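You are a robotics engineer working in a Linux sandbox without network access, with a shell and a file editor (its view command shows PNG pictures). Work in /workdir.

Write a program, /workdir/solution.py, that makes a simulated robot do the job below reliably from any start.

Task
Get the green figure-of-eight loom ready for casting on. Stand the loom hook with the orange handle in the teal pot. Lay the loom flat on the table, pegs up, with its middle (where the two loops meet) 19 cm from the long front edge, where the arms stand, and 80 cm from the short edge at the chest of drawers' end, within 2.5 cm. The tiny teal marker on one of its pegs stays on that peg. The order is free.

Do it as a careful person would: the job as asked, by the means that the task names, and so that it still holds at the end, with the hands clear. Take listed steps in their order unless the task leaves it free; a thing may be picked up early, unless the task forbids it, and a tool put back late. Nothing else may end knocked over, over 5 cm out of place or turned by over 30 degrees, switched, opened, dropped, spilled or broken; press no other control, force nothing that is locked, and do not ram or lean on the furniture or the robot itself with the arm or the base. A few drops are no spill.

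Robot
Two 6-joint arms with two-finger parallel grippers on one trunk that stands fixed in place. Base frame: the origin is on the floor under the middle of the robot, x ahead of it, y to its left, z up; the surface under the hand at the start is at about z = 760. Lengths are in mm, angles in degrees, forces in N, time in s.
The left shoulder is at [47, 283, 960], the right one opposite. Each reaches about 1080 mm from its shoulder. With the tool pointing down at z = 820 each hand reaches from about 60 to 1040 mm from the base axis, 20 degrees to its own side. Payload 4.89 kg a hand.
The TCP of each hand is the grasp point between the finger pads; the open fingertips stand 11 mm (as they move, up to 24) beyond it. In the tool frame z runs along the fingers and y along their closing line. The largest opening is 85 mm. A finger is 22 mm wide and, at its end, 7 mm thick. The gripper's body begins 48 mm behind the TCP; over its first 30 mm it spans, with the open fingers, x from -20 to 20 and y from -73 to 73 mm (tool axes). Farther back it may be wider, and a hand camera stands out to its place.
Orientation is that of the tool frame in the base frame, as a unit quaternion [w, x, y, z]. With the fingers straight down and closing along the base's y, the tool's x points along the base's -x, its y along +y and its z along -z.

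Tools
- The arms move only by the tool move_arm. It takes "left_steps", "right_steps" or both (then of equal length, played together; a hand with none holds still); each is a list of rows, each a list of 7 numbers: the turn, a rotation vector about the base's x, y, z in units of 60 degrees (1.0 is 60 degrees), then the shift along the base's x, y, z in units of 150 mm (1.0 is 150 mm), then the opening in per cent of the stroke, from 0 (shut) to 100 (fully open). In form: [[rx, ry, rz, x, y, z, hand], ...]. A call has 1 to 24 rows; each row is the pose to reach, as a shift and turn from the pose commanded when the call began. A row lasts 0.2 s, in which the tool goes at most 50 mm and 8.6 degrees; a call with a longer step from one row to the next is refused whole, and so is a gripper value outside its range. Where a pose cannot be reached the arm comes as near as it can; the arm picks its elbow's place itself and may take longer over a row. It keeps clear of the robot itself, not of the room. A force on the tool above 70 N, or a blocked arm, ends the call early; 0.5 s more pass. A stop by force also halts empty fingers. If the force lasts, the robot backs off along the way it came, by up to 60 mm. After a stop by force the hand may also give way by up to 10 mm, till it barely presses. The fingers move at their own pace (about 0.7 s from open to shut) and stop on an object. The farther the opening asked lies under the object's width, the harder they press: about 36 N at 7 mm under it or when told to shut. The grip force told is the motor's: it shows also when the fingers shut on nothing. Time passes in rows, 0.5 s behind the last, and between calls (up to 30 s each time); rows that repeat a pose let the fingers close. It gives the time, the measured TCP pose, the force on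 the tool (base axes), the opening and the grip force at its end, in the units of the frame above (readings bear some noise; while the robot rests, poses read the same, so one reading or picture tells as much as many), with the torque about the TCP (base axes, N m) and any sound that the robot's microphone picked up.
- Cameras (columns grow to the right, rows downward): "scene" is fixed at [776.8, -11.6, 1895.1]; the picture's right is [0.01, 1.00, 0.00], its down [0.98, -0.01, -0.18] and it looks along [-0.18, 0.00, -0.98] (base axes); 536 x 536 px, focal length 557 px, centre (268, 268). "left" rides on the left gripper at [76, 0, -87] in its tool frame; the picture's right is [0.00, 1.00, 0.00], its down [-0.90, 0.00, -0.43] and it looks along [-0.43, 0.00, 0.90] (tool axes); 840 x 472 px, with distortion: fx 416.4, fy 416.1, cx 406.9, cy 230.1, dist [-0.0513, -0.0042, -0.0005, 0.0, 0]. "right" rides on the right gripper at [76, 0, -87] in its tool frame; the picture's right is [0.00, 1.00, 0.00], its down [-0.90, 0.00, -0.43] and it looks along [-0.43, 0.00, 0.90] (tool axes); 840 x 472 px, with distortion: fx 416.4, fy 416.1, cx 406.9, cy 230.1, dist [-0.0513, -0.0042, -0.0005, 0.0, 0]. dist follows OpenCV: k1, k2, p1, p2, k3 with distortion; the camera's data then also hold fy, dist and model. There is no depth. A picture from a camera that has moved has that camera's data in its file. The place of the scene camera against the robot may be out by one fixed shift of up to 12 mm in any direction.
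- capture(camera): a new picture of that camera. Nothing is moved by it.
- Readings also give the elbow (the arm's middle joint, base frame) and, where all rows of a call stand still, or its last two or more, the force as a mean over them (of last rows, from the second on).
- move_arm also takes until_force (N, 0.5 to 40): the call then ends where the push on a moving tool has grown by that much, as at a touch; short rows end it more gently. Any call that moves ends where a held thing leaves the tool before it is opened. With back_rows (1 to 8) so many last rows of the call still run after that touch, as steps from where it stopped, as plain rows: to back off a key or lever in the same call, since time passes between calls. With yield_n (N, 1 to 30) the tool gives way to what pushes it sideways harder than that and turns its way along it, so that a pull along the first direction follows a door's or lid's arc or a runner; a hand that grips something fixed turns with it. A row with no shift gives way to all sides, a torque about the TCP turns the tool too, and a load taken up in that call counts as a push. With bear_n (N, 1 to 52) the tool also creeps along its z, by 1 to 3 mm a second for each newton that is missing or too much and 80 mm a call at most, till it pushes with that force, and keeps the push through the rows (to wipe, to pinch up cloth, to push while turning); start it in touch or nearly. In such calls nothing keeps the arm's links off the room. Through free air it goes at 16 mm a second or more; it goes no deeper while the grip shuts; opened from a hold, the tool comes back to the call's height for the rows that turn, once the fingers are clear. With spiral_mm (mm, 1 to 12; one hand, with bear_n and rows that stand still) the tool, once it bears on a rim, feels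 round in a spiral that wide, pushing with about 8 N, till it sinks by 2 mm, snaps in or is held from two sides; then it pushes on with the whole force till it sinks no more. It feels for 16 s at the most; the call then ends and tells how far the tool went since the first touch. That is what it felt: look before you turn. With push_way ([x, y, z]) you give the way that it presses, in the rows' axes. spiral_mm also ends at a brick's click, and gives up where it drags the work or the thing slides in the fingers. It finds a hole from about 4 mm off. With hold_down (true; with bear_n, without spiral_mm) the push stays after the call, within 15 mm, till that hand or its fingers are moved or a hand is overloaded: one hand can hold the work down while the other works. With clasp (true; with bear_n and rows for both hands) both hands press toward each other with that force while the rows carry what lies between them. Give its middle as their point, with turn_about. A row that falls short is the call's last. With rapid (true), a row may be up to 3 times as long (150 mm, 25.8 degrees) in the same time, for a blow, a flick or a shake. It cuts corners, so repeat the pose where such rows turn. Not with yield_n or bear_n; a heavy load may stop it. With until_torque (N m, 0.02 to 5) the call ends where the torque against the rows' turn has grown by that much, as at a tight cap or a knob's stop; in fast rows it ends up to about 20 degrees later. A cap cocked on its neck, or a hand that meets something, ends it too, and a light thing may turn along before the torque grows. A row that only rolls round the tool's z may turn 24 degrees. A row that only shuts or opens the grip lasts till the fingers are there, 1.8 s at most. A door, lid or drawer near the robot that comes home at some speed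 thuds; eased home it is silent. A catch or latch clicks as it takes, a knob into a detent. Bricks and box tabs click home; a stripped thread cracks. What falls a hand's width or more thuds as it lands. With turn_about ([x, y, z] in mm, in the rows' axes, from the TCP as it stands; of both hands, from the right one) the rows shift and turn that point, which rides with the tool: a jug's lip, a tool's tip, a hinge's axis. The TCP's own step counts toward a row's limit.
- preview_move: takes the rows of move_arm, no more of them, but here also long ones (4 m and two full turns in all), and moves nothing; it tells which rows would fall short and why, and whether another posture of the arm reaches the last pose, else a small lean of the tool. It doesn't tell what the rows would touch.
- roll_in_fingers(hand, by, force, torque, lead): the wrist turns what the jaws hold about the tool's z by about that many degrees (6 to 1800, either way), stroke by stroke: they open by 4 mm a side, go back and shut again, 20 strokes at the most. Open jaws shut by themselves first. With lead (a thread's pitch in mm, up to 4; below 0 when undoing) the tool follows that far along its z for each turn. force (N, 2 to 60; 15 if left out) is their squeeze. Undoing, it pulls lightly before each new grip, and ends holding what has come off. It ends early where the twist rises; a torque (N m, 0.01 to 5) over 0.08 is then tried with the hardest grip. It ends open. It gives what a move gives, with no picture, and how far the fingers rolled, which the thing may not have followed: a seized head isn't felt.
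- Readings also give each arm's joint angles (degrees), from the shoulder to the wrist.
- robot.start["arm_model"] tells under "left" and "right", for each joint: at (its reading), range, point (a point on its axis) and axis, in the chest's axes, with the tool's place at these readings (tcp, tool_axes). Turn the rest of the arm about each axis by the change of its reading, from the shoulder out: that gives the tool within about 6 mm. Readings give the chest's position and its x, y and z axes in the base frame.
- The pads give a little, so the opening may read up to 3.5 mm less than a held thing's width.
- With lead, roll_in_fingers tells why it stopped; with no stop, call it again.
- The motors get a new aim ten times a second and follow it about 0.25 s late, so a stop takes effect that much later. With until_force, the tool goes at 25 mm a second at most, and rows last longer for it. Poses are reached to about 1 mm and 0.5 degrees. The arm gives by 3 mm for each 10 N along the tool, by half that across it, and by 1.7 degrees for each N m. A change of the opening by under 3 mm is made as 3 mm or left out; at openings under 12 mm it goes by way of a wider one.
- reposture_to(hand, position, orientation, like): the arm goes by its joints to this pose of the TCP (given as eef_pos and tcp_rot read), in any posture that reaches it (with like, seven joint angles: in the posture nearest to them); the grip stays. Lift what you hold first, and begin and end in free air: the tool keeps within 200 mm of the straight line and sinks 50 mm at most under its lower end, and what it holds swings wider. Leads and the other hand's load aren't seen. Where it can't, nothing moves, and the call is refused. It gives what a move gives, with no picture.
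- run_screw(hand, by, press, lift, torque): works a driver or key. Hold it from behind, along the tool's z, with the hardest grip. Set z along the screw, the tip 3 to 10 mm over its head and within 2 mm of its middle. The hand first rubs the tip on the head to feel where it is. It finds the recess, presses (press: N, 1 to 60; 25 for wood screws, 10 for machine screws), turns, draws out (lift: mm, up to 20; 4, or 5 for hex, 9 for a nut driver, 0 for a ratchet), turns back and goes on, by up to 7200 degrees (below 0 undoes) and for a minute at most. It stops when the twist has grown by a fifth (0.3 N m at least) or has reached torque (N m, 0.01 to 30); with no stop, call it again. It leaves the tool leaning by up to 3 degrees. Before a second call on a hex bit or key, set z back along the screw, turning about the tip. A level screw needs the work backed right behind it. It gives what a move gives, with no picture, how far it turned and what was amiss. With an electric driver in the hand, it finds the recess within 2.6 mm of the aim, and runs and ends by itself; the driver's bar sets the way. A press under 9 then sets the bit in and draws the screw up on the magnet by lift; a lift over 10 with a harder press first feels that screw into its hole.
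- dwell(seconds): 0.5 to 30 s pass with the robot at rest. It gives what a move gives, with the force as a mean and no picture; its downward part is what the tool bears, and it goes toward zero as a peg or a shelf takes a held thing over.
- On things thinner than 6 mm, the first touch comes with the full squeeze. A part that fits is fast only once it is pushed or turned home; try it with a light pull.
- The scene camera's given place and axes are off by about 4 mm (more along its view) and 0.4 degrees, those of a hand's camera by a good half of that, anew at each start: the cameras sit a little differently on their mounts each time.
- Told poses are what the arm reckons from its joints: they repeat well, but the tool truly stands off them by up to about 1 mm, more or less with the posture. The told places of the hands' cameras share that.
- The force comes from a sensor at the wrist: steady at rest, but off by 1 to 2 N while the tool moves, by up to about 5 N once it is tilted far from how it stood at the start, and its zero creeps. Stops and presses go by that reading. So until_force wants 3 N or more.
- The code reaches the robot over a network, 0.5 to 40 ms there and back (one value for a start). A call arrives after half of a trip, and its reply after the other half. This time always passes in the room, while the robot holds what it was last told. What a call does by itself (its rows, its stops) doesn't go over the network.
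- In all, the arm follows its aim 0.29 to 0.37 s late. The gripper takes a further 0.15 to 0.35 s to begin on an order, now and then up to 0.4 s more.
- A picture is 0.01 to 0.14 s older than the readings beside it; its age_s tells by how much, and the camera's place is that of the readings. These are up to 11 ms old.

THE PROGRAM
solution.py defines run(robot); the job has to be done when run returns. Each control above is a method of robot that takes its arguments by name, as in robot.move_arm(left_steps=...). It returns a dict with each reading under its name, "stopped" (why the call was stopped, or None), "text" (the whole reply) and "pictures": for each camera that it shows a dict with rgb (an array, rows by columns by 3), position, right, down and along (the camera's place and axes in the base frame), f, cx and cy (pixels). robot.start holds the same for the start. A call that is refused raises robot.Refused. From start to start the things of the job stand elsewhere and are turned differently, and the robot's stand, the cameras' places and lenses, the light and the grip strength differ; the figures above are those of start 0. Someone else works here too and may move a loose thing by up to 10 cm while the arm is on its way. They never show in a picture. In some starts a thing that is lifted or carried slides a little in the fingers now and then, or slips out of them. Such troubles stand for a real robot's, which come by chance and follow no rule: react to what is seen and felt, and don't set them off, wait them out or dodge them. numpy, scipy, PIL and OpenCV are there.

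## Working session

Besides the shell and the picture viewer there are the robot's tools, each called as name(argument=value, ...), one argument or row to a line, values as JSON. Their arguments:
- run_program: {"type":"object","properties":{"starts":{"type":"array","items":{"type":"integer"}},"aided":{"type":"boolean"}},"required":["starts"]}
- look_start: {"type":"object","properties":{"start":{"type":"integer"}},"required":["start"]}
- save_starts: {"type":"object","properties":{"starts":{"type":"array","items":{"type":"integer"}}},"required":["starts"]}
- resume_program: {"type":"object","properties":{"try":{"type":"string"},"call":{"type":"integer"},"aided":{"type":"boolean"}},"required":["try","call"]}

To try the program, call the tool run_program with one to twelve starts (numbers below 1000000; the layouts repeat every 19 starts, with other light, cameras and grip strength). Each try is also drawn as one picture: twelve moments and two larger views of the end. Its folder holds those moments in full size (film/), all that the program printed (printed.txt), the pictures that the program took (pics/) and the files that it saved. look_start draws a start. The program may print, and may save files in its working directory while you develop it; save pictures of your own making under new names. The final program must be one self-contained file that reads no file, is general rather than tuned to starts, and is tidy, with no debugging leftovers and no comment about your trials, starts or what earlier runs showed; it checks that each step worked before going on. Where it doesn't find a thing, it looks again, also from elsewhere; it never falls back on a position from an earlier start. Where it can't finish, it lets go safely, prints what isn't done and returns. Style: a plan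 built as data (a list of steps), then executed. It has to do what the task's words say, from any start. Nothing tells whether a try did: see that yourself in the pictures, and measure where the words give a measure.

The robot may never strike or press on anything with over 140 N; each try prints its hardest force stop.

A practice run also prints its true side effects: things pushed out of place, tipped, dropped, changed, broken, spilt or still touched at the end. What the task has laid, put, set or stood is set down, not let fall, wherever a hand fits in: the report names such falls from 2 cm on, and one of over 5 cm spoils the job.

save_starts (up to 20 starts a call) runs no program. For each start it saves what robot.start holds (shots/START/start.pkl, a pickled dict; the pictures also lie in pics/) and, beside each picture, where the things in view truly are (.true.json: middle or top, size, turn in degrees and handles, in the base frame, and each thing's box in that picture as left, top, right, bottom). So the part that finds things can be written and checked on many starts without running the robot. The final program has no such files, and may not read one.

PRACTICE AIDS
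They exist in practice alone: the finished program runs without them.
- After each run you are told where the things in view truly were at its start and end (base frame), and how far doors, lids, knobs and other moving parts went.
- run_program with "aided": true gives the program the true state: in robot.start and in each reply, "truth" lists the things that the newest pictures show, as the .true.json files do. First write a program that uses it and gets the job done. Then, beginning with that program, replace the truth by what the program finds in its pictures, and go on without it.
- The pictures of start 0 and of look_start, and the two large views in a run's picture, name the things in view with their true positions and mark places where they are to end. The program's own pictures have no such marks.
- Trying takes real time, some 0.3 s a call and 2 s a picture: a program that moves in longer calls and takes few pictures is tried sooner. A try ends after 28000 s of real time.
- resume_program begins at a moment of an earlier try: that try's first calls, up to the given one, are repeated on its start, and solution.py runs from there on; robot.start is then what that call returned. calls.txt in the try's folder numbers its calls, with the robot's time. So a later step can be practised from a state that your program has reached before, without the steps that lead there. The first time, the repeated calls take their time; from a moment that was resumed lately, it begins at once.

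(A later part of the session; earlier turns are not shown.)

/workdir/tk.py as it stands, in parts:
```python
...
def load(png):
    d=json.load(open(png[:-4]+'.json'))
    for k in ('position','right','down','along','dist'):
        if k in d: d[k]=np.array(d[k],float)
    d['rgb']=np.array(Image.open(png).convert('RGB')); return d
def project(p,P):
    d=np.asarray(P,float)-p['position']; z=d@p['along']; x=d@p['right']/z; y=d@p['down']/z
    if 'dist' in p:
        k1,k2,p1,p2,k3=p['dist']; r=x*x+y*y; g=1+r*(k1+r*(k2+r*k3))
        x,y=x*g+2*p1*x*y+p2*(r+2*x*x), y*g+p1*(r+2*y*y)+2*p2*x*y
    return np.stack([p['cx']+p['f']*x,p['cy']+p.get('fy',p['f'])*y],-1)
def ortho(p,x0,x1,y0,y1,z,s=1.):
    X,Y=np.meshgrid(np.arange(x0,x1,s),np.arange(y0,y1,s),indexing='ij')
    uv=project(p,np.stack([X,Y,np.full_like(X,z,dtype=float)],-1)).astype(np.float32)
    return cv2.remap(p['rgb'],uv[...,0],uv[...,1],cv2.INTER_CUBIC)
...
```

run_program(
  starts=[1,2,3,5,6,7,9,10,13,15,17,18],
)

```text
start 1: the program ran to its end; ended at 4 s after 8 calls; force stops 0; side effects: none; picture: runs/004_start1/film.png
truly, at the start (base frame, mm): loom hook middle [880.0, 186.0, 766.0], turned -90.0 degrees; hook pot middle [431.0, -356.0, 808.0], turned -84.0 degrees; serpentine knitting loom middle [792.0, 149.0, 777.0], turned -90.0 degrees; craft table front top [490.0, 150.0, 760.0], turned -90.0 degrees; ring stitch marker middle [645.0, -185.0, 761.0], turned -90.0 degrees; oval stitch marker middle [654.0, -133.0, 761.0], turned -93.0 degrees; ring stitch marker middle [690.0, -172.0, 761.0], turned -60.0 degrees; ring stitch marker middle [735.0, -178.0, 761.0], turned -30.0 degrees
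truly, at the end (base frame, mm): loom hook middle [880.0, 186.0, 766.0], turned -90.0 degrees; hook pot middle [431.0, -356.0, 808.0], turned -84.0 degrees; serpentine knitting loom middle [792.0, 149.0, 777.0], turned -90.0 degrees; craft table front top [490.0, 150.0, 760.0], turned -90.0 degrees; coil stitch marker middle [738.0, 65.0, 772.0], turned -90.0 degrees; ring stitch marker middle [645.0, -185.0, 761.0], turned -90.0 degrees; knitted swatch middle [743.0, -313.0, 765.0], its own corners [[640.0, -218.0, 765.0], [642.0, -405.0, 765.0], [840.0, -403.0, 765.0], [837.0, -216.0, 765.0]], 100% lying open; ring stitch marker middle [690.0, -172.0, 761.0], turned -60.0 degrees; coil stitch marker middle [655.0, -134.0, 761.0], turned -90.0 degrees; oval stitch marker middle [654.0, -133.0, 761.0], turned -93.0 degrees; ring stitch marker middle [735.0, -178.0, 761.0], turned -30.0 degrees; yarn scale tare button middle [664.0, -590.0, 779.0], slid to -0.0 (shut 0.0, open 2.0); yarn scale middle [750.0, -535.0, 769.0], turned -90.0 degrees; crochet hook middle [1016.0, 34.0, 763.0], turned -85.0 degrees
truly, parts that move: yarn scale tare button slides from 0 (shut) to 2 (open) mm: -0 at the start, -0 to -0 on the way, -0 at the end
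{'stopped': None, 'text': 'every row is in reach', 'every row is in reach': '', 'pictures': {}}
{'stopped': None, 'text': 'every row is in reach', 'every row is in reach': '', 'pictures': {}}

start 2: the program ran to its end; ended at 4 s after 8 calls; force stops 0; side effects: none; picture: runs/004_start2/film.png
truly, at the start (base frame, mm): loom hook middle [830.0, 186.0, 766.0], turned -90.0 degrees; hook pot middle [383.0, -248.0, 808.0], turned -90.0 degrees; serpentine knitting loom middle [742.0, 150.0, 777.0], turned -90.0 degrees; craft table front top [440.0, 150.0, 760.0], turned -90.0 degrees; ring stitch marker middle [595.0, -185.0, 761.0], turned -90.0 degrees; coil stitch marker middle [605.0, -133.0, 761.0], turned -90.0 degrees; oval stitch marker middle [604.0, -133.0, 761.0], turned -93.0 degrees; ring stitch marker middle [640.0, -172.0, 761.0], turned -60.0 degrees; ring stitch marker middle [685.0, -178.0, 761.0], turned -30.0 degrees; knitted swatch middle [694.0, -313.0, 765.0], its own corners [[590.0, -218.0, 765.0], [592.0, -405.0, 765.0], [790.0, -403.0, 765.0], [787.0, -216.0, 765.0]], 100% lying open
truly, at the end (base frame, mm): loom hook middle [830.0, 186.0, 766.0], turned -90.0 degrees; hook pot middle [383.0, -248.0, 808.0], turned -90.0 degrees; serpentine knitting loom middle [742.0, 150.0, 777.0], turned -90.0 degrees; craft table front top [440.0, 150.0, 760.0], turned -90.0 degrees; coil stitch marker middle [688.0, 65.0, 772.0], turned -90.0 degrees; knitted swatch middle [694.0, -313.0, 765.0], its own corners [[590.0, -218.0, 765.0], [592.0, -405.0, 765.0], [790.0, -403.0, 765.0], [787.0, -216.0, 765.0]], 100% lying open; ring stitch marker middle [595.0, -185.0, 761.0], turned -90.0 degrees; ring stitch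 marker middle [640.0, -172.0, 761.0], turned -60.0 degrees; ring stitch marker middle [685.0, -178.0, 761.0], turned -30.0 degrees; coil stitch marker middle [605.0, -133.0, 761.0], turned -90.0 degrees; oval stitch marker middle [604.0, -133.0, 761.0], turned -93.0 degrees; yarn scale middle [700.0, -535.0, 769.0], turned -90.0 degrees; yarn scale tare button middle [614.0, -590.0, 779.0], slid to -0.0 (shut 0.0, open 2.0); crochet hook middle [966.0, 34.0, 763.0], turned -85.0 degrees; spot key middle [865.0, -179.0, 773.0], slid to -0.0 (shut 0.0, open 1.0); crochet hook middle [1001.0, 22.0, 764.0], turned -94.0 degrees
truly, parts that move: yarn scale tare button slides from 0 (shut) to 2 (open) mm: -0 at the start, -0 to -0 on the way, -0 at the end; spot key slides from 0 (shut) to 1 (open) mm: -0 at the start, -0 to -0 on the way, -0 at the end
{'stopped': None, 'text': 'every row is in reach', 'every row is in reach': '', 'pictures': {}}
{'stopped': None, 'text': 'every row is in reach', 'every row is in reach': '', 'pictures': {}}

start 3: the program ran to its end; ended at 4 s after 8 calls; force stops 0; side effects: none; picture: runs/004_start3/film.png
truly, at the start (base frame, mm): loom hook middle [780.0, 186.0, 766.0], turned -90.0 degrees; hook pot middle [464.0, -410.0, 808.0], turned -97.0 degrees; serpentine knitting loom middle [692.0, 149.0, 777.0], turned -90.0 degrees; craft table front top [390.0, 150.0, 760.0], turned -90.0 degrees; ring stitch marker middle [590.0, -172.0, 761.0], turned -60.0 degrees; ring stitch marker middle [635.0, -178.0, 761.0], turned -30.0 degrees; ring stitch marker middle [545.0, -185.0, 761.0], turned -90.0 degrees; knitted swatch middle [643.0, -313.0, 765.0], its own corners [[540.0, -218.0, 765.0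], [542.0, -405.0, 765.0], [740.0, -403.0, 765.0], [737.0, -216.0, 765.0]], 100% lying open; coil stitch marker middle [555.0, -133.0, 761.0], turned -90.0 degrees; oval stitch marker middle [554.0, -133.0, 761.0], turned -93.0 degrees; spot key middle [815.0, -179.0, 773.0], slid to -0.0 (shut 0.0, open 1.0); lamp key middle [822.0, -158.0, 773.0], slid to -0.0 (shut 0.0, open 1.0); lamp remote middle [823.0, -153.0, 766.0], turned -110.0 degrees; coil stitch marker middle [638.0, 65.0, 772.0], turned -90.0 degrees
truly, at the end (base frame, mm): loom hook middle [780.0, 186.0, 766.0], turned -90.0 degrees; hook pot middle [464.0, -410.0, 808.0], turned -97.0 degrees; serpentine knitting loom middle [692.0, 149.0, 777.0], turned -90.0 degrees; craft table front top [390.0, 150.0, 760.0], turned -90.0 degrees; knitted swatch middle [643.0, -313.0, 765.0], its own corners [[540.0, -218.0, 765.0], [542.0, -405.0, 765.0], [740.0, -403.0, 765.0], [737.0, -216.0, 765.0]], 100% lying open; coil stitch marker middle [638.0, 65.0, 772.0], turned -90.0 degrees; ring stitch marker middle [545.0, -185.0, 761.0], turned -90.0 degrees; ring stitch marker middle [590.0, -172.0, 761.0], turned -60.0 degrees; ring stitch marker middle [635.0, -178.0, 761.0], turned -30.0 degrees; coil stitch marker middle [555.0, -133.0, 761.0], turned -90.0 degrees; oval stitch marker middle [554.0, -133.0, 761.0], turned -93.0 degrees; yarn scale middle [650.0, -535.0, 769.0], turned -90.0 degrees; yarn scale tare button middle [564.0, -590.0, 779.0], slid to -0.0 (shut 0.0, open 2.0); crochet hook middle [916.0, 34.0, 763.0], turned -85.0 degrees; spot key middle [815.0, -179.0, 773.0], slid to -0.0 (shut 0.0, open 1.0); crochet hook middle [951.0, 22.0, 764.0], turned -94.0 degrees
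truly, parts that move: spot key slides from 0 (shut) to 1 (open) mm: -0 at the start, -0 to -0 on the way, -0 at the end; lamp key slides from 0 (shut) to 1 (open) mm: -0 at the start, -0 to -0 on the way, -0 at the end; yarn scale tare button slides from 0 (shut) to 2 (open) mm: -0 at the start, -0 to -0 on the way, -0 at the end
{'stopped': None, 'text': 'every row is in reach', 'every row is in reach': '', 'pictures': {}}
{'stopped': None, 'text': 'every row is in reach', 'every row is in reach': '', 'pictures': {}}

start 5: the program ran to its end; ended at 4 s after 8 calls; force stops 0; side effects: none; picture: runs/004_start5/film.png
truly, at the start (base frame, mm): loom hook middle [880.0, 186.0, 766.0], turned -90.0 degrees; hook pot middle [568.0, -374.0, 808.0], turned -154.0 degrees; serpentine knitting loom middle [792.0, 149.0, 777.0], turned -90.0 degrees; craft table front top [490.0, 150.0, 760.0], turned -90.0 degrees; ring stitch marker middle [645.0, -185.0, 761.0], turned -90.0 degrees; ring stitch marker middle [690.0, -172.0, 761.0], turned -60.0 degrees; coil stitch marker middle [655.0, -134.0, 761.0], turned -90.0 degrees; oval stitch marker middle [654.0, -133.0, 761.0], turned -93.0 degrees; knitted swatch middle [743.0, -313.0, 765.0], its own corners [[640.0, -218.0, 765.0], [642.0, -405.0, 765.0], [840.0, -403.0, 765.0], [837.0, -216.0, 765.0]], 100% lying open; ring stitch marker middle [735.0, -178.0, 761.0], turned -30.0 degrees
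truly, at the end (base frame, mm): loom hook middle [880.0, 186.0, 766.0], turned -90.0 degrees; hook pot middle [568.0, -374.0, 808.0], turned -154.0 degrees; serpentine knitting loom middle [792.0, 149.0, 777.0], turned -90.0 degrees; coil stitch marker middle [738.0, 65.0, 772.0], turned -90.0 degrees; ring stitch marker middle [645.0, -185.0, 761.0], turned -90.0 degrees; knitted swatch middle [743.0, -313.0, 765.0], its own corners [[640.0, -218.0, 765.0], [642.0, -405.0, 765.0], [840.0, -403.0, 765.0], [837.0, -216.0, 765.0]], 100% lying open; ring stitch marker middle [690.0, -172.0, 761.0], turned -60.0 degrees; coil stitch marker middle [655.0, -134.0, 761.0], turned -90.0 degrees; oval stitch marker middle [654.0, -133.0, 761.0], turned -93.0 degrees; ring stitch marker middle [735.0, -178.0, 761.0], turned -30.0 degrees; yarn scale tare button middle [664.0, -590.0, 779.0], slid to -0.0 (shut 0.0, open 2.0); yarn scale middle [750.0, -535.0, 769.0], turned -90.0 degrees; crochet hook middle [1016.0, 34.0, 763.0], turned -85.0 degrees
truly, parts that move: yarn scale tare button slides from 0 (shut) to 2 (open) mm: -0 at the start, -0 to -0 on the way, -0 at the end
{'stopped': None, 'text': 'every row is in reach', 'every row is in reach': '', 'pictures': {}}
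{'stopped': None, 'text': 'every row is in reach', 'every row is in reach': '', 'pictures': {}}

start 6: the program ran to its end; ended at 4 s after 8 calls; force stops 0; side effects: none; picture: runs/004_start6/film.png
truly, at the start (base frame, mm): loom hook middle [830.0, 136.0, 766.0], turned -90.0 degrees; hook pot middle [515.0, -230.0, 808.0], turned 101.0 degrees; serpentine knitting loom middle [742.0, 99.0, 777.0], turned -90.0 degrees; craft table front top [440.0, 100.0, 760.0], turned -90.0 degrees; ring stitch marker middle [640.0, -222.0, 761.0], turned -60.0 degrees; coil stitch marker middle [605.0, -184.0, 761.0], turned -90.0 degrees; oval stitch marker middle [604.0, -183.0, 761.0], turned -93.0 degrees; ring stitch marker middle [595.0, -235.0, 761.0], turned -90.0 degrees; ring stitch marker middle [685.0, -228.0, 761.0], turned -30.0 degrees; knitted swatch middle [693.0, -363.0, 765.0], its own corners [[590.0, -268.0, 765.0], [592.0, -455.0, 765.0], [790.0, -453.0, 765.0], [787.0, -266.0, 765.0]], 100% lying open; coil stitch marker middle [688.0, 15.0, 772.0], turned -90.0 degrees; spot key middle [865.0, -229.0, 773.0], slid to -0.0 (shut 0.0, open 1.0); lamp key middle [872.0, -208.0, 773.0], slid to -0.0 (shut 0.0, open 1.0); lamp remote middle [873.0, -203.0, 766.0], turned -110.0 degrees
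truly, at the end (base frame, mm): loom hook middle [830.0, 136.0, 766.0], turned -90.0 degrees; hook pot middle [515.0, -230.0, 808.0], turned 101.0 degrees; serpentine knitting loom middle [742.0, 99.0, 777.0], turned -90.0 degrees; craft table front top [440.0, 100.0, 760.0], turned -90.0 degrees; ring stitch marker middle [595.0, -235.0, 761.0], turned -90.0 degrees; knitted swatch middle [693.0, -363.0, 765.0], its own corners [[590.0, -268.0, 765.0], [592.0, -455.0, 765.0], [790.0, -453.0, 765.0], [787.0, -266.0, 765.0]], 100% lying open; ring stitch marker middle [640.0, -222.0, 761.0], turned -60.0 degrees; coil stitch marker middle [688.0, 15.0, 772.0], turned -90.0 degrees; coil stitch marker middle [605.0, -184.0, 761.0], turned -90.0 degrees; oval stitch marker middle [604.0, -183.0, 761.0], turned -93.0 degrees; ring stitch marker middle [685.0, -228.0, 761.0], turned -30.0 degrees; yarn scale middle [700.0, -585.0, 769.0], turned -90.0 degrees; yarn scale tare button middle [614.0, -640.0, 779.0], slid to -0.0 (shut 0.0, open 2.0); spot key middle [865.0, -229.0, 773.0], slid to -0.0 (shut 0.0, open 1.0); crochet hook middle [966.0, -16.0, 763.0], turned -85.0 degrees; lamp key middle [872.0, -208.0, 773.0], slid to -0.0 (shut 0.0, open 1.0)
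truly, parts that move: spot key slides from 0 (shut) to 1 (open) mm: -0 at the start, -0 to -0 on the way, -0 at the end; lamp key slides from 0 (shut) to 1 (open) mm: -0 at the start, -0 to -0 on the way, -0 at the end; yarn scale tare button slides from 0 (shut) to 2 (open) mm: -0 at the start, -0 to -0 on the way, -0 at the end
{'stopped': None, 'text': 'every row is in reach', 'every row is in reach': '', 'pictures': {}}
{'stopped': None, 'text': 'every row is in reach', 'every row is in reach': '', 'pictures': {}}

start 7: the program ran to its end; ended at 4 s after 8 calls; force stops 0; side effects: none; picture: runs/004_start7/film.png
truly, at the start (base frame, mm): loom hook middle [830.0, 186.0, 766.0], turned -90.0 degrees; hook pot middle [374.0, -194.0, 808.0], turned -43.0 degrees; serpentine knitting loom middle [742.0, 149.0, 777.0], turned -90.0 degrees; craft table front top [440.0, 150.0, 760.0], turned -90.0 degrees; ring stitch marker middle [640.0, -172.0, 761.0], turned -60.0 degrees; ring stitch marker middle [685.0, -178.0, 761.0], turned -30.0 degrees; ring stitch marker middle [595.0, -185.0, 761.0], turned -90.0 degrees; knitted swatch middle [693.0, -313.0, 765.0], its own corners [[590.0, -218.0, 765.0], [592.0, -405.0, 765.0], [790.0, -403.0, 765.0], [787.0, -216.0, 765.0]], 100% lying open; coil stitch marker middle [605.0, -134.0, 761.0], turned -90.0 degrees; oval stitch marker middle [604.0, -133.0, 761.0], turned -93.0 degrees; spot key middle [865.0, -179.0, 773.0], slid to -0.0 (shut 0.0, open 1.0); lamp key middle [872.0, -158.0, 773.0], slid to -0.0 (shut 0.0, open 1.0); lamp remote middle [873.0, -153.0, 766.0], turned -110.0 degrees; coil stitch marker middle [688.0, 65.0, 772.0], turned -90.0 degrees; yarn scale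 middle [700.0, -535.0, 769.0], turned -90.0 degrees
truly, at the end (base frame, mm): loom hook middle [830.0, 186.0, 766.0], turned -90.0 degrees; hook pot middle [374.0, -194.0, 808.0], turned -43.0 degrees; serpentine knitting loom middle [742.0, 149.0, 777.0], turned -90.0 degrees; craft table front top [440.0, 150.0, 760.0], turned -90.0 degrees; coil stitch marker middle [688.0, 65.0, 772.0], turned -90.0 degrees; knitted swatch middle [693.0, -313.0, 765.0], its own corners [[590.0, -218.0, 765.0], [592.0, -405.0, 765.0], [790.0, -403.0, 765.0], [787.0, -216.0, 765.0]], 100% lying open; ring stitch marker middle [595.0, -185.0, 761.0], turned -90.0 degrees; ring stitch marker middle [640.0, -172.0, 761.0], turned -60.0 degrees; ring stitch marker middle [685.0, -178.0, 761.0], turned -30.0 degrees; coil stitch marker middle [605.0, -134.0, 761.0], turned -90.0 degrees; oval stitch marker middle [604.0, -133.0, 761.0], turned -93.0 degrees; yarn scale middle [700.0, -535.0, 769.0], turned -90.0 degrees; yarn scale tare button middle [614.0, -590.0, 779.0], slid to -0.0 (shut 0.0, open 2.0); crochet hook middle [966.0, 34.0, 763.0], turned -85.0 degrees; spot key middle [865.0, -179.0, 773.0], slid to -0.0 (shut 0.0, open 1.0); crochet hook middle [1001.0, 22.0, 764.0], turned -94.0 degrees
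truly, parts that move: spot key slides from 0 (shut) to 1 (open) mm: -0 at the start, -0 to -0 on the way, -0 at the end; lamp key slides from 0 (shut) to 1 (open) mm: -0 at the start, -0 to -0 on the way, -0 at the end; yarn scale tare button slides from 0 (shut) to 2 (open) mm: -0 at the start, -0 to -0 on the way, -0 at the end
{'stopped': None, 'text': 'every row is in reach', 'every row is in reach': '', 'pictures': {}}
{'stopped': None, 'text': 'every row is in reach', 'every row is in reach': '', 'pictures': {}}

start 9: the program ran to its end; ended at 4 s after 8 calls; force stops 0; side effects: none; picture: runs/004_start9/film.png
truly, at the start (base frame, mm): loom hook middle [880.0, 186.0, 766.0], turned -90.0 degrees; hook pot middle [548.0, -415.0, 808.0], turned 114.0 degrees; serpentine knitting loom middle [792.0, 149.0, 777.0], turned -90.0 degrees; craft table front top [490.0, 150.0, 760.0], turned -90.0 degrees; ring stitch marker middle [645.0, -185.0, 761.0], turned -90.0 degrees; coil stitch marker middle [655.0, -134.0, 761.0], turned -90.0 degrees; oval stitch marker middle [654.0, -133.0, 761.0], turned -93.0 degrees; ring stitch marker middle [690.0, -172.0, 761.0], turned -60.0 degrees; ring stitch marker middle [735.0, -178.0, 761.0], turned -30.0 degrees; knitted swatch middle [743.0, -313.0, 765.0], its own corners [[640.0, -218.0, 765.0], [642.0, -405.0, 765.0], [840.0, -403.0, 765.0], [837.0, -216.0, 765.0]], 100% lying open
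truly, at the end (base frame, mm): loom hook middle [880.0, 186.0, 766.0], turned -90.0 degrees; hook pot middle [548.0, -415.0, 808.0], turned 114.0 degrees; serpentine knitting loom middle [792.0, 149.0, 777.0], turned -90.0 degrees; craft table front top [490.0, 150.0, 760.0], turned -90.0 degrees; coil stitch marker middle [738.0, 65.0, 772.0], turned -90.0 degrees; ring stitch marker middle [645.0, -185.0, 761.0], turned -90.0 degrees; knitted swatch middle [743.0, -313.0, 765.0], its own corners [[640.0, -218.0, 765.0], [642.0, -405.0, 765.0], [840.0, -403.0, 765.0], [837.0, -216.0, 765.0]], 100% lying open; ring stitch marker middle [690.0, -172.0, 761.0], turned -60.0 degrees; coil stitch marker middle [655.0, -134.0, 761.0], turned -90.0 degrees; oval stitch marker middle [654.0, -133.0, 761.0], turned -93.0 degrees; ring stitch marker middle [735.0, -178.0, 761.0], turned -30.0 degrees; yarn scale tare button middle [664.0, -590.0, 779.0], slid to -0.0 (shut 0.0, open 2.0); yarn scale middle [750.0, -535.0, 769.0], turned -90.0 degrees; crochet hook middle [1016.0, 34.0, 763.0], turned -85.0 degrees
truly, parts that move: yarn scale tare button slides from 0 (shut) to 2 (open) mm: -0 at the start, -0 to -0 on the way, -0 at the end
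{'stopped': None, 'text': 'every row is in reach', 'every row is in reach': '', 'pictures': {}}
{'stopped': None, 'text': 'every row is in reach', 'every row is in reach': '', 'pictures': {}}

start 10: the program ran to its end; ended at 4 s after 8 calls; force stops 0; side effects: none; picture: runs/004_start10/film.png
truly, at the start (base frame, mm): loom hook middle [780.0, 136.0, 766.0], turned -90.0 degrees; hook pot middle [358.0, -439.0, 808.0], turned -104.0 degrees; serpentine knitting loom middle [692.0, 99.0, 777.0], turned -90.0 degrees; craft table front top [390.0, 100.0, 760.0], turned -90.0 degrees; ring stitch marker middle [590.0, -222.0, 761.0], turned -60.0 degrees; coil stitch marker middle [555.0, -183.0, 761.0], turned -90.0 degrees; oval stitch marker middle [554.0, -183.0, 761.0], turned -93.0 degrees; ring stitch marker middle [545.0, -235.0, 761.0], turned -90.0 degrees; ring stitch marker middle [635.0, -228.0, 761.0], turned -30.0 degrees; knitted swatch middle [643.0, -363.0, 765.0], its own corners [[540.0, -268.0, 765.0], [542.0, -455.0, 765.0], [740.0, -453.0, 765.0], [737.0, -266.0, 765.0]], 100% lying open; coil stitch marker middle [638.0, 15.0, 772.0], turned -90.0 degrees; yarn needle middle [608.0, 505.0, 762.0], turned 6.0 degrees; spot key middle [815.0, -229.0, 773.0], slid to -0.0 (shut 0.0, open 1.0); lamp key middle [822.0, -208.0, 773.0], slid to -0.0 (shut 0.0, open 1.0)
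truly, at the end (base frame, mm): loom hook middle [780.0, 136.0, 766.0], turned -90.0 degrees; hook pot middle [358.0, -439.0, 808.0], turned -104.0 degrees; serpentine knitting loom middle [692.0, 99.0, 777.0], turned -90.0 degrees; craft table front top [390.0, 100.0, 760.0], turned -90.0 degrees; knitted swatch middle [643.0, -363.0, 765.0], its own corners [[540.0, -268.0, 765.0], [542.0, -455.0, 765.0], [740.0, -453.0, 765.0], [737.0, -266.0, 765.0]], 100% lying open; ring stitch marker middle [545.0, -235.0, 761.0], turned -90.0 degrees; ring stitch marker middle [590.0, -222.0, 761.0], turned -60.0 degrees; ring stitch marker middle [635.0, -228.0, 761.0], turned -30.0 degrees; coil stitch marker middle [555.0, -183.0, 761.0], turned -90.0 degrees; oval stitch marker middle [554.0, -183.0, 761.0], turned -93.0 degrees; coil stitch marker middle [638.0, 15.0, 772.0], turned -90.0 degrees; spot key middle [815.0, -229.0, 773.0], slid to -0.0 (shut 0.0, open 1.0); yarn scale middle [650.0, -585.0, 769.0], turned -90.0 degrees; lamp key middle [822.0, -208.0, 773.0], slid to -0.0 (shut 0.0, open 1.0); crochet hook middle [916.0, -16.0, 763.0], turned -85.0 degrees; lamp remote middle [823.0, -203.0, 766.0], turned -110.0 degrees
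truly, parts that move: spot key slides from 0 (shut) to 1 (open) mm: -0 at the start, -0 to -0 on the way, -0 at the end; lamp key slides from 0 (shut) to 1 (open) mm: -0 at the start, -0 to -0 on the way, -0 at the end; yarn scale tare button slides from 0 (shut) to 2 (open) mm: -0 at the start, -0 to -0 on the way, -0 at the end
{'stopped': None, 'text': 'every row is in reach', 'every row is in reach': '', 'pictures': {}}
{'stopped': None, 'text': 'every row is in reach', 'every row is in reach': '', 'pictures': {}}

start 13: the program ran to its end; ended at 5 s after 8 calls; force stops 0; side effects: none; picture: runs/004_start13/film.png
truly, at the start (base frame, mm): loom hook middle [830.0, 136.0, 766.0], turned -90.0 degrees; hook pot middle [362.0, -343.0, 808.0], turned 171.0 degrees; serpentine knitting loom middle [742.0, 99.0, 777.0], turned -90.0 degrees; craft table front top [440.0, 100.0, 760.0], turned -90.0 degrees; knitted swatch middle [693.0, -363.0, 765.0], its own corners [[590.0, -268.0, 765.0], [592.0, -455.0, 765.0], [790.0, -453.0, 765.0], [787.0, -266.0, 765.0]], 100% lying open; ring stitch marker middle [640.0, -222.0, 761.0], turned -60.0 degrees; ring stitch marker middle [685.0, -228.0, 761.0], turned -30.0 degrees; ring stitch marker middle [595.0, -235.0, 761.0], turned -90.0 degrees; coil stitch marker middle [605.0, -184.0, 761.0], turned -90.0 degrees; oval stitch marker middle [604.0, -183.0, 761.0], turned -93.0 degrees; coil stitch marker middle [688.0, 15.0, 772.0], turned -90.0 degrees; spot key middle [865.0, -229.0, 773.0], slid to -0.0 (shut 0.0, open 1.0); yarn needle middle [658.0, 505.0, 762.0], turned 6.0 degrees; lamp key middle [872.0, -208.0, 773.0], slid to -0.0 (shut 0.0, open 1.0); lamp remote middle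 [873.0, -203.0, 766.0], turned -110.0 degrees; reset key middle [635.0, 561.0, 777.0], slid to -0.0 (shut 0.0, open 1.0)
truly, at the end (base frame, mm): loom hook middle [830.0, 136.0, 766.0], turned -90.0 degrees; hook pot middle [362.0, -343.0, 808.0], turned 171.0 degrees; serpentine knitting loom middle [742.0, 99.0, 777.0], turned -90.0 degrees; craft table front top [440.0, 100.0, 760.0], turned -90.0 degrees; ring stitch marker middle [595.0, -235.0, 761.0], turned -90.0 degrees; knitted swatch middle [693.0, -363.0, 765.0], its own corners [[590.0, -268.0, 765.0], [592.0, -455.0, 765.0], [790.0, -453.0, 765.0], [787.0, -266.0, 765.0]], 100% lying open; ring stitch marker middle [640.0, -222.0, 761.0], turned -60.0 degrees; coil stitch marker middle [688.0, 15.0, 772.0], turned -90.0 degrees; coil stitch marker middle [605.0, -184.0, 761.0], turned -90.0 degrees; oval stitch marker middle [604.0, -183.0, 761.0], turned -93.0 degrees; ring stitch marker middle [685.0, -228.0, 761.0], turned -30.0 degrees; yarn scale middle [700.0, -585.0, 769.0], turned -90.0 degrees; yarn scale tare button middle [614.0, -640.0, 779.0], slid to -0.0 (shut 0.0, open 2.0); spot key middle [865.0, -229.0, 773.0], slid to -0.0 (shut 0.0, open 1.0); crochet hook middle [966.0, -16.0, 763.0], turned -85.0 degrees; lamp key middle [872.0, -208.0, 773.0], slid to -0.0 (shut 0.0, open 1.0)
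truly, parts that move: spot key slides from 0 (shut) to 1 (open) mm: -0 at the start, -0 to -0 on the way, -0 at the end; lamp key slides from 0 (shut) to 1 (open) mm: -0 at the start, -0 to -0 on the way, -0 at the end; reset key slides from 0 (shut) to 1 (open) mm: -0 at the start, -0 to -0 on the way, -0 at the end; yarn scale tare button slides from 0 (shut) to 2 (open) mm: -0 at the start, -0 to -0 on the way, -0 at the end
{'stopped': None, 'text': 'every row is in reach', 'every row is in reach': '', 'pictures': {}}
{'stopped': None, 'text': 'every row is in reach', 'every row is in reach': '', 'pictures': {}}

start 15: the program ran to its end; ended at 4 s after 8 calls; force stops 0; side effects: none; picture: runs/004_start15/film.png
truly, at the start (base frame, mm): loom hook middle [830.0, 136.0, 766.0], turned -90.0 degrees; hook pot middle [470.0, -482.0, 808.0], turned -105.0 degrees; serpentine knitting loom middle [742.0, 99.0, 777.0], turned -90.0 degrees; craft table front top [440.0, 100.0, 760.0], turned -90.0 degrees; ring stitch marker middle [595.0, -235.0, 761.0], turned -90.0 degrees; oval stitch marker middle [604.0, -183.0, 761.0], turned -93.0 degrees; ring stitch marker middle [640.0, -222.0, 761.0], turned -60.0 degrees; ring stitch marker middle [685.0, -228.0, 761.0], turned -30.0 degrees; knitted swatch middle [693.0, -363.0, 765.0], its own corners [[590.0, -268.0, 765.0], [592.0, -455.0, 765.0], [790.0, -453.0, 765.0], [787.0, -266.0, 765.0]], 100% lying open
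truly, at the end (base frame, mm): loom hook middle [830.0, 136.0, 766.0], turned -90.0 degrees; hook pot middle [470.0, -482.0, 808.0], turned -105.0 degrees; serpentine knitting loom middle [742.0, 99.0, 777.0], turned -90.0 degrees; craft table front top [440.0, 100.0, 760.0], turned -90.0 degrees; ring stitch marker middle [595.0, -235.0, 761.0], turned -90.0 degrees; knitted swatch middle [693.0, -363.0, 765.0], its own corners [[590.0, -268.0, 765.0], [592.0, -455.0, 765.0], [790.0, -453.0, 765.0], [787.0, -266.0, 765.0]], 100% lying open; ring stitch marker middle [640.0, -222.0, 761.0], turned -60.0 degrees; coil stitch marker middle [688.0, 15.0, 772.0], turned -90.0 degrees; coil stitch marker middle [605.0, -184.0, 761.0], turned -90.0 degrees; oval stitch marker middle [604.0, -183.0, 761.0], turned -93.0 degrees; ring stitch marker middle [685.0, -228.0, 761.0], turned -30.0 degrees; yarn scale middle [700.0, -585.0, 769.0], turned -90.0 degrees; yarn scale tare button middle [614.0, -640.0, 779.0], slid to -0.0 (shut 0.0, open 2.0); spot key middle [865.0, -229.0, 773.0], slid to -0.0 (shut 0.0, open 1.0); crochet hook middle [966.0, -16.0, 763.0], turned -85.0 degrees; lamp key middle [872.0, -208.0, 773.0], slid to -0.0 (shut 0.0, open 1.0)
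truly, parts that move: yarn scale tare button slides from 0 (shut) to 2 (open) mm: -0 at the start, -0 to -0 on the way, -0 at the end; spot key slides from 0 (shut) to 1 (open) mm: -0 at the start, -0 to -0 on the way, -0 at the end; lamp key slides from 0 (shut) to 1 (open) mm: -0 at the start, -0 to -0 on the way, -0 at the end
{'stopped': None, 'text': 'every row is in reach', 'every row is in reach': '', 'pictures': {}}
{'stopped': None, 'text': 'every row is in reach', 'every row is in reach': '', 'pictures': {}}

start 17: the program ran to its end; ended at 6 s after 8 calls; force stops 0; side effects: none; picture: runs/004_start17/film.png
truly, at the start (base frame, mm): loom hook middle [830.0, 186.0, 766.0], turned -90.0 degrees; hook pot middle [355.0, -242.0, 808.0], turned -126.0 degrees; serpentine knitting loom middle [742.0, 150.0, 777.0], turned -90.0 degrees; craft table front top [440.0, 150.0, 760.0], turned -90.0 degrees; ring stitch marker middle [595.0, -185.0, 761.0], turned -90.0 degrees; coil stitch marker middle [605.0, -133.0, 761.0], turned -90.0 degrees; oval stitch marker middle [604.0, -133.0, 761.0], turned -93.0 degrees; ring stitch marker middle [640.0, -172.0, 761.0], turned -60.0 degrees; ring stitch marker middle [685.0, -178.0, 761.0], turned -30.0 degrees; knitted swatch middle [694.0, -313.0, 765.0], its own corners [[590.0, -218.0, 765.0], [592.0, -405.0, 765.0], [790.0, -403.0, 765.0], [787.0, -216.0, 765.0]], 100% lying open; yarn needle middle [658.0, 555.0, 762.0], turned 6.0 degrees; reset key middle [635.0, 612.0, 777.0], slid to -0.0 (shut 0.0, open 1.0)
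truly, at the end (base frame, mm): loom hook middle [830.0, 186.0, 766.0], turned -90.0 degrees; hook pot middle [355.0, -242.0, 808.0], turned -126.0 degrees; serpentine knitting loom middle [742.0, 150.0, 777.0], turned -90.0 degrees; craft table front top [440.0, 150.0, 760.0], turned -90.0 degrees; coil stitch marker middle [688.0, 65.0, 772.0], turned -90.0 degrees; knitted swatch middle [694.0, -313.0, 765.0], its own corners [[590.0, -218.0, 765.0], [592.0, -405.0, 765.0], [790.0, -403.0, 765.0], [787.0, -216.0, 765.0]], 100% lying open; ring stitch marker middle [595.0, -185.0, 761.0], turned -90.0 degrees; ring stitch marker middle [640.0, -172.0, 761.0], turned -60.0 degrees; ring stitch marker middle [685.0, -178.0, 761.0], turned -30.0 degrees; coil stitch marker middle [605.0, -133.0, 761.0], turned -90.0 degrees; oval stitch marker middle [604.0, -133.0, 761.0], turned -93.0 degrees; yarn scale middle [700.0, -535.0, 769.0], turned -90.0 degrees; yarn scale tare button middle [614.0, -590.0, 779.0], slid to -0.0 (shut 0.0, open 2.0); crochet hook middle [966.0, 34.0, 763.0], turned -85.0 degrees; crochet hook middle [1001.0, 22.0, 764.0], turned -94.0 degrees; spot key middle [865.0, -179.0, 773.0], slid to -0.0 (shut 0.0, open 1.0)
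truly, parts that move: reset key slides from 0 (shut) to 1 (open) mm: -0 at the start, -0 to -0 on the way, -0 at the end; yarn scale tare button slides from 0 (shut) to 2 (open) mm: -0 at the start, -0 to -0 on the way, -0 at the end; spot key slides from 0 (shut) to 1 (open) mm: -0 at the start, -0 to -0 on the way, -0 at the end
{'stopped': None, 'text': 'every row is in reach', 'every row is in reach': '', 'pictures': {}}
{'stopped': None, 'text': 'every row is in reach', 'every row is in reach': '', 'pictures': {}}

start 18: the program ran to its end; ended at 5 s after 8 calls; force stops 0; side effects: none; picture: runs/004_start18/film.png
truly, at the start (base frame, mm): loom hook middle [780.0, 236.0, 766.0], turned -90.0 degrees; hook pot middle [363.0, -379.0, 808.0], turned 135.0 degrees; serpentine knitting loom middle [692.0, 199.0, 777.0], turned -90.0 degrees; craft table front top [390.0, 200.0, 760.0], turned -90.0 degrees; ring stitch marker middle [545.0, -135.0, 761.0], turned -90.0 degrees; ring stitch marker middle [590.0, -122.0, 761.0], turned -60.0 degrees; coil stitch marker middle [555.0, -83.0, 761.0], turned -90.0 degrees; oval stitch marker middle [554.0, -83.0, 761.0], turned -93.0 degrees; ring stitch marker middle [635.0, -128.0, 761.0], turned -30.0 degrees; knitted swatch middle [644.0, -263.0, 765.0], its own corners [[540.0, -168.0, 765.0], [542.0, -355.0, 765.0], [740.0, -353.0, 765.0], [737.0, -166.0, 765.0]], 100% lying open; spot key middle [815.0, -129.0, 773.0], slid to -0.0 (shut 0.0, open 1.0); lamp key middle [822.0, -108.0, 773.0], slid to -0.0 (shut 0.0, open 1.0)
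truly, at the end (base frame, mm): loom hook middle [780.0, 236.0, 766.0], turned -90.0 degrees; hook pot middle [363.0, -379.0, 808.0], turned 135.0 degrees; serpentine knitting loom middle [692.0, 199.0, 777.0], turned -90.0 degrees; craft table front top [390.0, 200.0, 760.0], turned -90.0 degrees; coil stitch marker middle [638.0, 115.0, 772.0], turned -90.0 degrees; knitted swatch middle [644.0, -263.0, 765.0], its own corners [[540.0, -168.0, 765.0], [542.0, -355.0, 765.0], [740.0, -353.0, 765.0], [737.0, -166.0, 765.0]], 100% lying open; yarn scale middle [650.0, -485.0, 769.0], turned -90.0 degrees; yarn scale tare button middle [564.0, -540.0, 779.0], slid to -0.0 (shut 0.0, open 2.0); ring stitch marker middle [545.0, -135.0, 761.0], turned -90.0 degrees; ring stitch marker middle [590.0, -122.0, 761.0], turned -60.0 degrees; ring stitch marker middle [635.0, -128.0, 761.0], turned -30.0 degrees; crochet hook middle [916.0, 84.0, 763.0], turned -85.0 degrees; coil stitch marker middle [555.0, -83.0, 761.0], turned -90.0 degrees; oval stitch marker middle [554.0, -83.0, 761.0], turned -93.0 degrees; crochet hook middle [951.0, 72.0, 764.0], turned -94.0 degrees; lamp key middle [822.0, -108.0, 773.0], slid to -0.0 (shut 0.0, open 1.0)
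truly, parts that move: spot key slides from 0 (shut) to 1 (open) mm: -0 at the start, -0 to -0 on the way, -0 at the end; lamp key slides from 0 (shut) to 1 (open) mm: -0 at the start, -0 to -0 on the way, -0 at the end; yarn scale tare button slides from 0 (shut) to 2 (open) mm: -0 at the start, -0 to -0 on the way, -0 at the end
{'stopped': None, 'text': 'every row is in reach', 'every row is in reach': '', 'pictures': {}}
{'stopped': None, 'text': 'every row is in reach', 'every row is in reach': '', 'pictures': {}}
```

```bash
cd /workdir; ls runs/004_start1/pics | grep png; python3 -c "
from PIL import Image
import glob
W=Image.new('RGB',(420*4,236*6))
for j,i in enumerate([5,6,9,10,15,17]):
    fs=[f for f in sorted(glob.glob(f'runs/004_start{i}/pics/*.png')) if '000_' not in f]
    for k,f in enumerate(fs): W.paste(Image.open(f).resize((420,236)),(420*k,236*j))
W.save('pics/a.png')
"
```

```text
000_left.png
000_right.png
000_scene.png
002_left.png
003_right.png
005_left.png
006_right.png
```

View /workdir/pics/a.png

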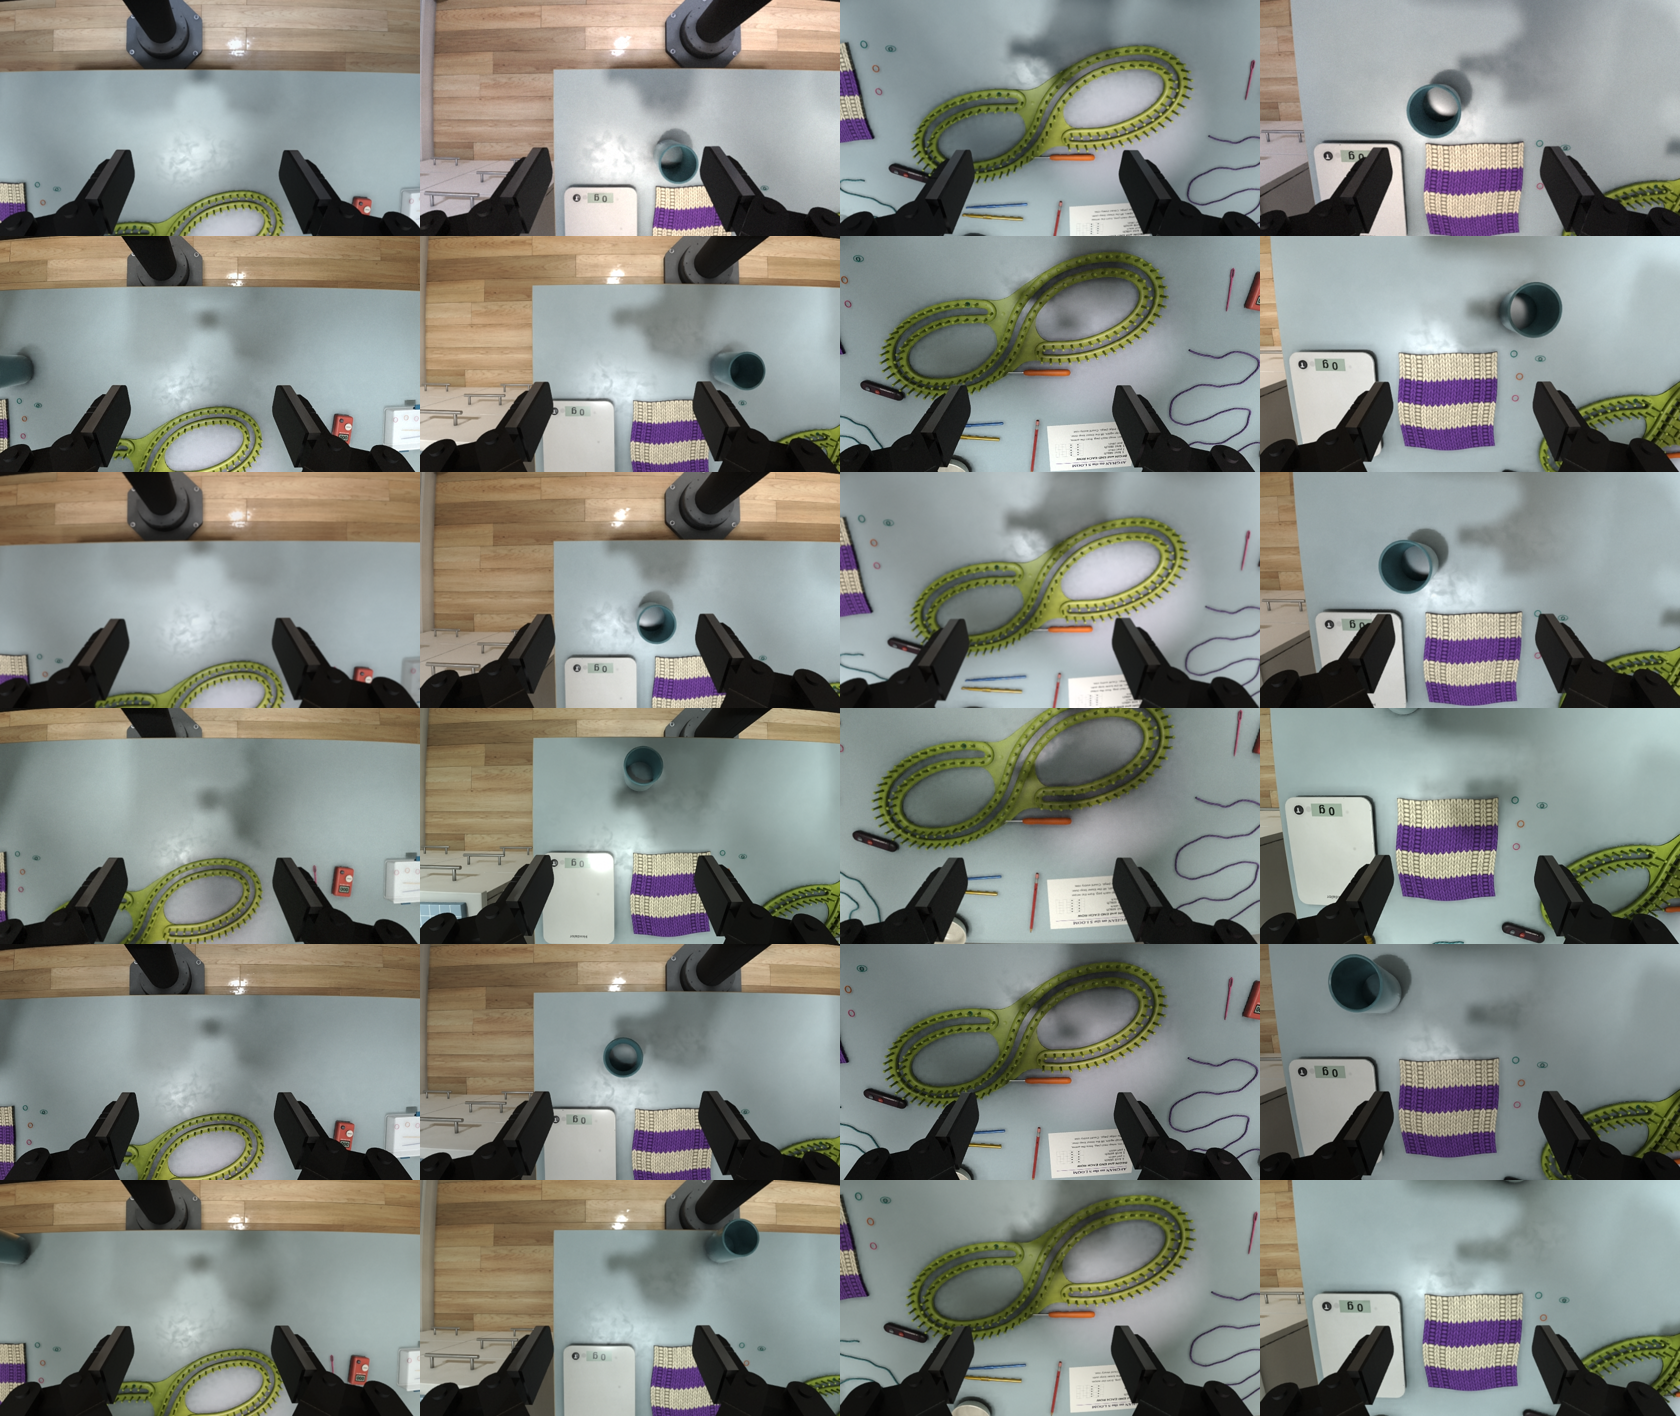

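```bash
cd /workdir; cat > shape.py <<'EOF'
from tk import *
from scipy import ndimage as ni, optimize as op
from scipy.interpolate import CubicSpline
def truth(i):
    T={}
    for c in ['scene','left','right']:
        for t in json.load(open(f'shots/{i%19}/pics/000_{c}.true.json'))['things']: T.setdefault(t['name'],t)
    return T
if __name__=='__main__':
  acc=0;cnt=0
  for i in range(19):
    c=truth(i)['serpentine knitting loom']['centre']
    for f in [f'shots/{i}/pics/000_left.png',f'shots/{i}/pics/000_right.png',f'runs/004_start{i}/pics/005_left.png']:
        if not glob.glob(f): continue
        o=ortho(load(f),c[0]-170,c[0]+170.1,c[1]-300,c[1]+300.1,766,0.5).astype(float)+4
        g=(np.log(o[...,1]/o[...,2])>0.45)&(np.log(o[...,1]/o[...,0])>-0.05)
        v=ni.binary_erosion((o.max(-1)>45)|g,iterations=2)
        acc=acc+g*v; cnt=cnt+v
  m=(acc+acc[::-1,::-1])/np.maximum(cnt+cnt[::-1,::-1],1)
  # loom frame: long axis a, cross axis b
  X,Y=np.meshgrid(np.arange(-170,170.1,.5),np.arange(-300,300.1,.5),indexing='ij')
  P=np.stack([X[m>.7],Y[m>.7]],1); w,V=np.linalg.eigh(P.T@P); a=V[:,1]*np.sign(V[1,1]); print('axis',a,np.degrees(np.arctan2(a[1],a[0])))
  b=np.array([-a[1],a[0]])
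  pts=np.array([(792,150),(750,170),(712,205),(684,255),(672,320),(690,380),(735,402),(785,375),(818,320),(832,260),(833,207)],float)-[792,150]
  q=np.stack([pts@a,pts@b],1)
  def curve(q,n=160):
    full=np.vstack([-q[:0:-1],q]); s=np.r_[0,np.cumsum(np.linalg.norm(np.diff(full,axis=0),axis=1))]
    cs=CubicSpline(s,full); t=np.linspace(0,s[-1],n); d=cs(t,1); d/=np.linalg.norm(d,axis=1)[:,None]
    return cs(t),np.stack([-d[:,1],d[:,0]],1)
  mb=ni.gaussian_filter(m,4)
  def val(p,im=mb): w=p@np.array([a,b]); return ni.map_coordinates(im,[(w[:,0]+170)*2,(w[:,1]+300)*2],order=1)
  def cost(v):
    c,n=curve(np.vstack([[0,0],v.reshape(-1,2)]))
    return -(sum(val(c+o*n).mean() for o in(-19,-9,9,19))-sum(val(c+o*n).mean() for o in(-25,-3,3,25)))+1e-6*((v-q[1:].ravel())**2).sum()*20
  r=op.minimize(cost,q[1:].ravel(),method='Powell'); q=np.vstack([[0,0],r.x.reshape(-1,2)]).round(0); print(q.astype(int).tolist(),r.fun)
  c,n=curve(q,400)
  print([(o,round(val(c+o*n,m).mean(),2)) for o in range(0,32,2)])
  im=np.dstack([m*200]*3).astype(np.uint8)
  for o in (-22,-6,6,22):
    for p in (c+o*n)@np.array([a,b]): im[int((p[0]+170)*2+.5),int((p[1]+300)*2+.5)]=(255,0,0)
  Image.fromarray(im).save('pics/a.png')
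EOF
python3 shape.py
python3 - <<'EOF'
import sys; sys.path.insert(0,'/workdir')
import os; os.chdir('/workdir')
from shape import *
np.set_printoptions(precision=2,suppress=True,linewidth=200)
for i in [1,2,3,5,6,7,9,10,13,15,17,18]:
    T=truth(i); h=np.array(T['loom hook']['centre']); L=np.array(T['serpentine knitting loom']['centre']); pot=np.array(T['hook pot']['centre'])
    l=load(f'runs/004_start{i}/pics/005_left.png'); r=load(f'runs/004_start{i}/pics/003_right.png')
    def col(p,P):
        u,v=project(p,P).round().astype(int); c=np.median(p['rgb'][v-2:v+3,u-2:u+3].reshape(-1,3),0)+4
        return f'{c[1]:3.0f} {np.log(c[0]/c[1]):5.2f} {np.log(c[1]/c[2]):5.2f}'
    print(i,'| table',col(l,L+[-100,-80,-17]),'| lav',col(l,L+[-30,110,-17]),'| web',col(l,L+[35,15,-15]),'| hook',col(l,h+[0,20,3]),'| R table',col(r,[L[0]-350,L[1]-740,760]),'| floor',col(r,[L[0]-350,L[1]-850,760]),'| pot',col(r,pot+[32,0,46]))
EOF
```

```text
axis [-0.29770572  0.95465769] 107.31985548229272
[[0, 0], [32, 34], [75, 61], [133, 74], [198, 64], [252, 26], [255, -17], [213, -58], [154, -72], [94, -70], [43, -55]] -1.9209031761864745
[(0, np.float64(0.25)), (2, np.float64(0.31)), (4, np.float64(0.47)), (6, np.float64(0.68)), (8, np.float64(0.87)), (10, np.float64(0.95)), (12, np.float64(0.95)), (14, np.float64(0.94)), (16, np.float64(0.95)), (18, np.float64(0.92)), (20, np.float64(0.8)), (22, np.float64(0.6)), (24, np.float64(0.38)), (26, np.float64(0.23)), (28, np.float64(0.16)), (30, np.float64(0.13))]
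1 | table 177 -0.05 -0.02 | lav 213  0.02 -0.05 | web 149 -0.03  0.81 | hook 127  0.60  0.64 | R table 156 -0.02  0.02 | floor 123  0.19  0.26 | pot  41 -0.42 -0.05
2 | table 182 -0.03  0.02 | lav 179  0.02 -0.02 | web 144  0.00  0.78 | hook 132  0.61  0.55 | R table 141 -0.05  0.01 | floor 106  0.23  0.31 | pot  53 -0.39 -0.02
3 | table 164 -0.08 -0.03 | lav 107 -0.07 -0.05 | web  78 -0.09  0.75 | hook  88  0.65  0.51 | R table 154 -0.03  0.00 | floor 126  0.19  0.25 | pot  52 -0.42 -0.04
5 | table 178 -0.08 -0.02 | lav 207 -0.01 -0.04 | web 139 -0.04  0.81 | hook 124  0.58  0.71 | R table 199 -0.03 -0.01 | floor 164  0.15  0.12 | pot  69 -0.41 -0.07
6 | table 161 -0.08 -0.01 | lav 131 -0.02 -0.02 | web  95 -0.08  0.73 | hook  96  0.59  0.50 | R table 179 -0.07 -0.01 | floor 161  0.19  0.26 | pot  56 -0.41 -0.04
7 | table 184 -0.06  0.04 | lav 186  0.00  0.01 | web 145 -0.01  0.79 | hook 126  0.56  0.76 | R table 151 -0.04  0.05 | floor 107  0.21  0.37 | pot  35 -0.42 -0.03
9 | table 186 -0.06 -0.02 | lav 224  0.00 -0.05 | web 157 -0.03  0.78 | hook 134  0.50  0.49 | R table 179 -0.08 -0.01 | floor 149  0.16  0.23 | pot 120 -0.33 -0.05
10 | table 173 -0.08  0.02 | lav  98 -0.06  0.02 | web 116 -0.05  0.64 | hook  73  0.69  0.65 | R table 169 -0.11  0.02 | floor 133  0.10  0.30 | pot  68 -0.11  0.03
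13 | table 160 -0.08  0.01 | lav 127 -0.02 -0.02 | web  88 -0.07  0.74 | hook  89  0.66  0.58 | R table 143 -0.04  0.05 | floor  95  0.27  0.31 | pot  26 -0.42  0.04
15 | table 147 -0.08  0.00 | lav 121 -0.01 -0.02 | web  76 -0.07  0.72 | hook  85  0.65  0.51 | R table 161 -0.08 -0.01 | floor 124  0.18  0.29 | pot  45 -0.44 -0.06Traceback (most recent call last):
  File "<stdin>", line 7, in <module>
  File "/workdir/tk.py", line 4, in load
    d=json.load(open(png[:-4]+'.json'))
                ~~~~^^^^^^^^^^^^^^^^^^
FileNotFoundError: [Errno 2] No such file or directory: 'runs/004_start17/pics/005_left.json'
```

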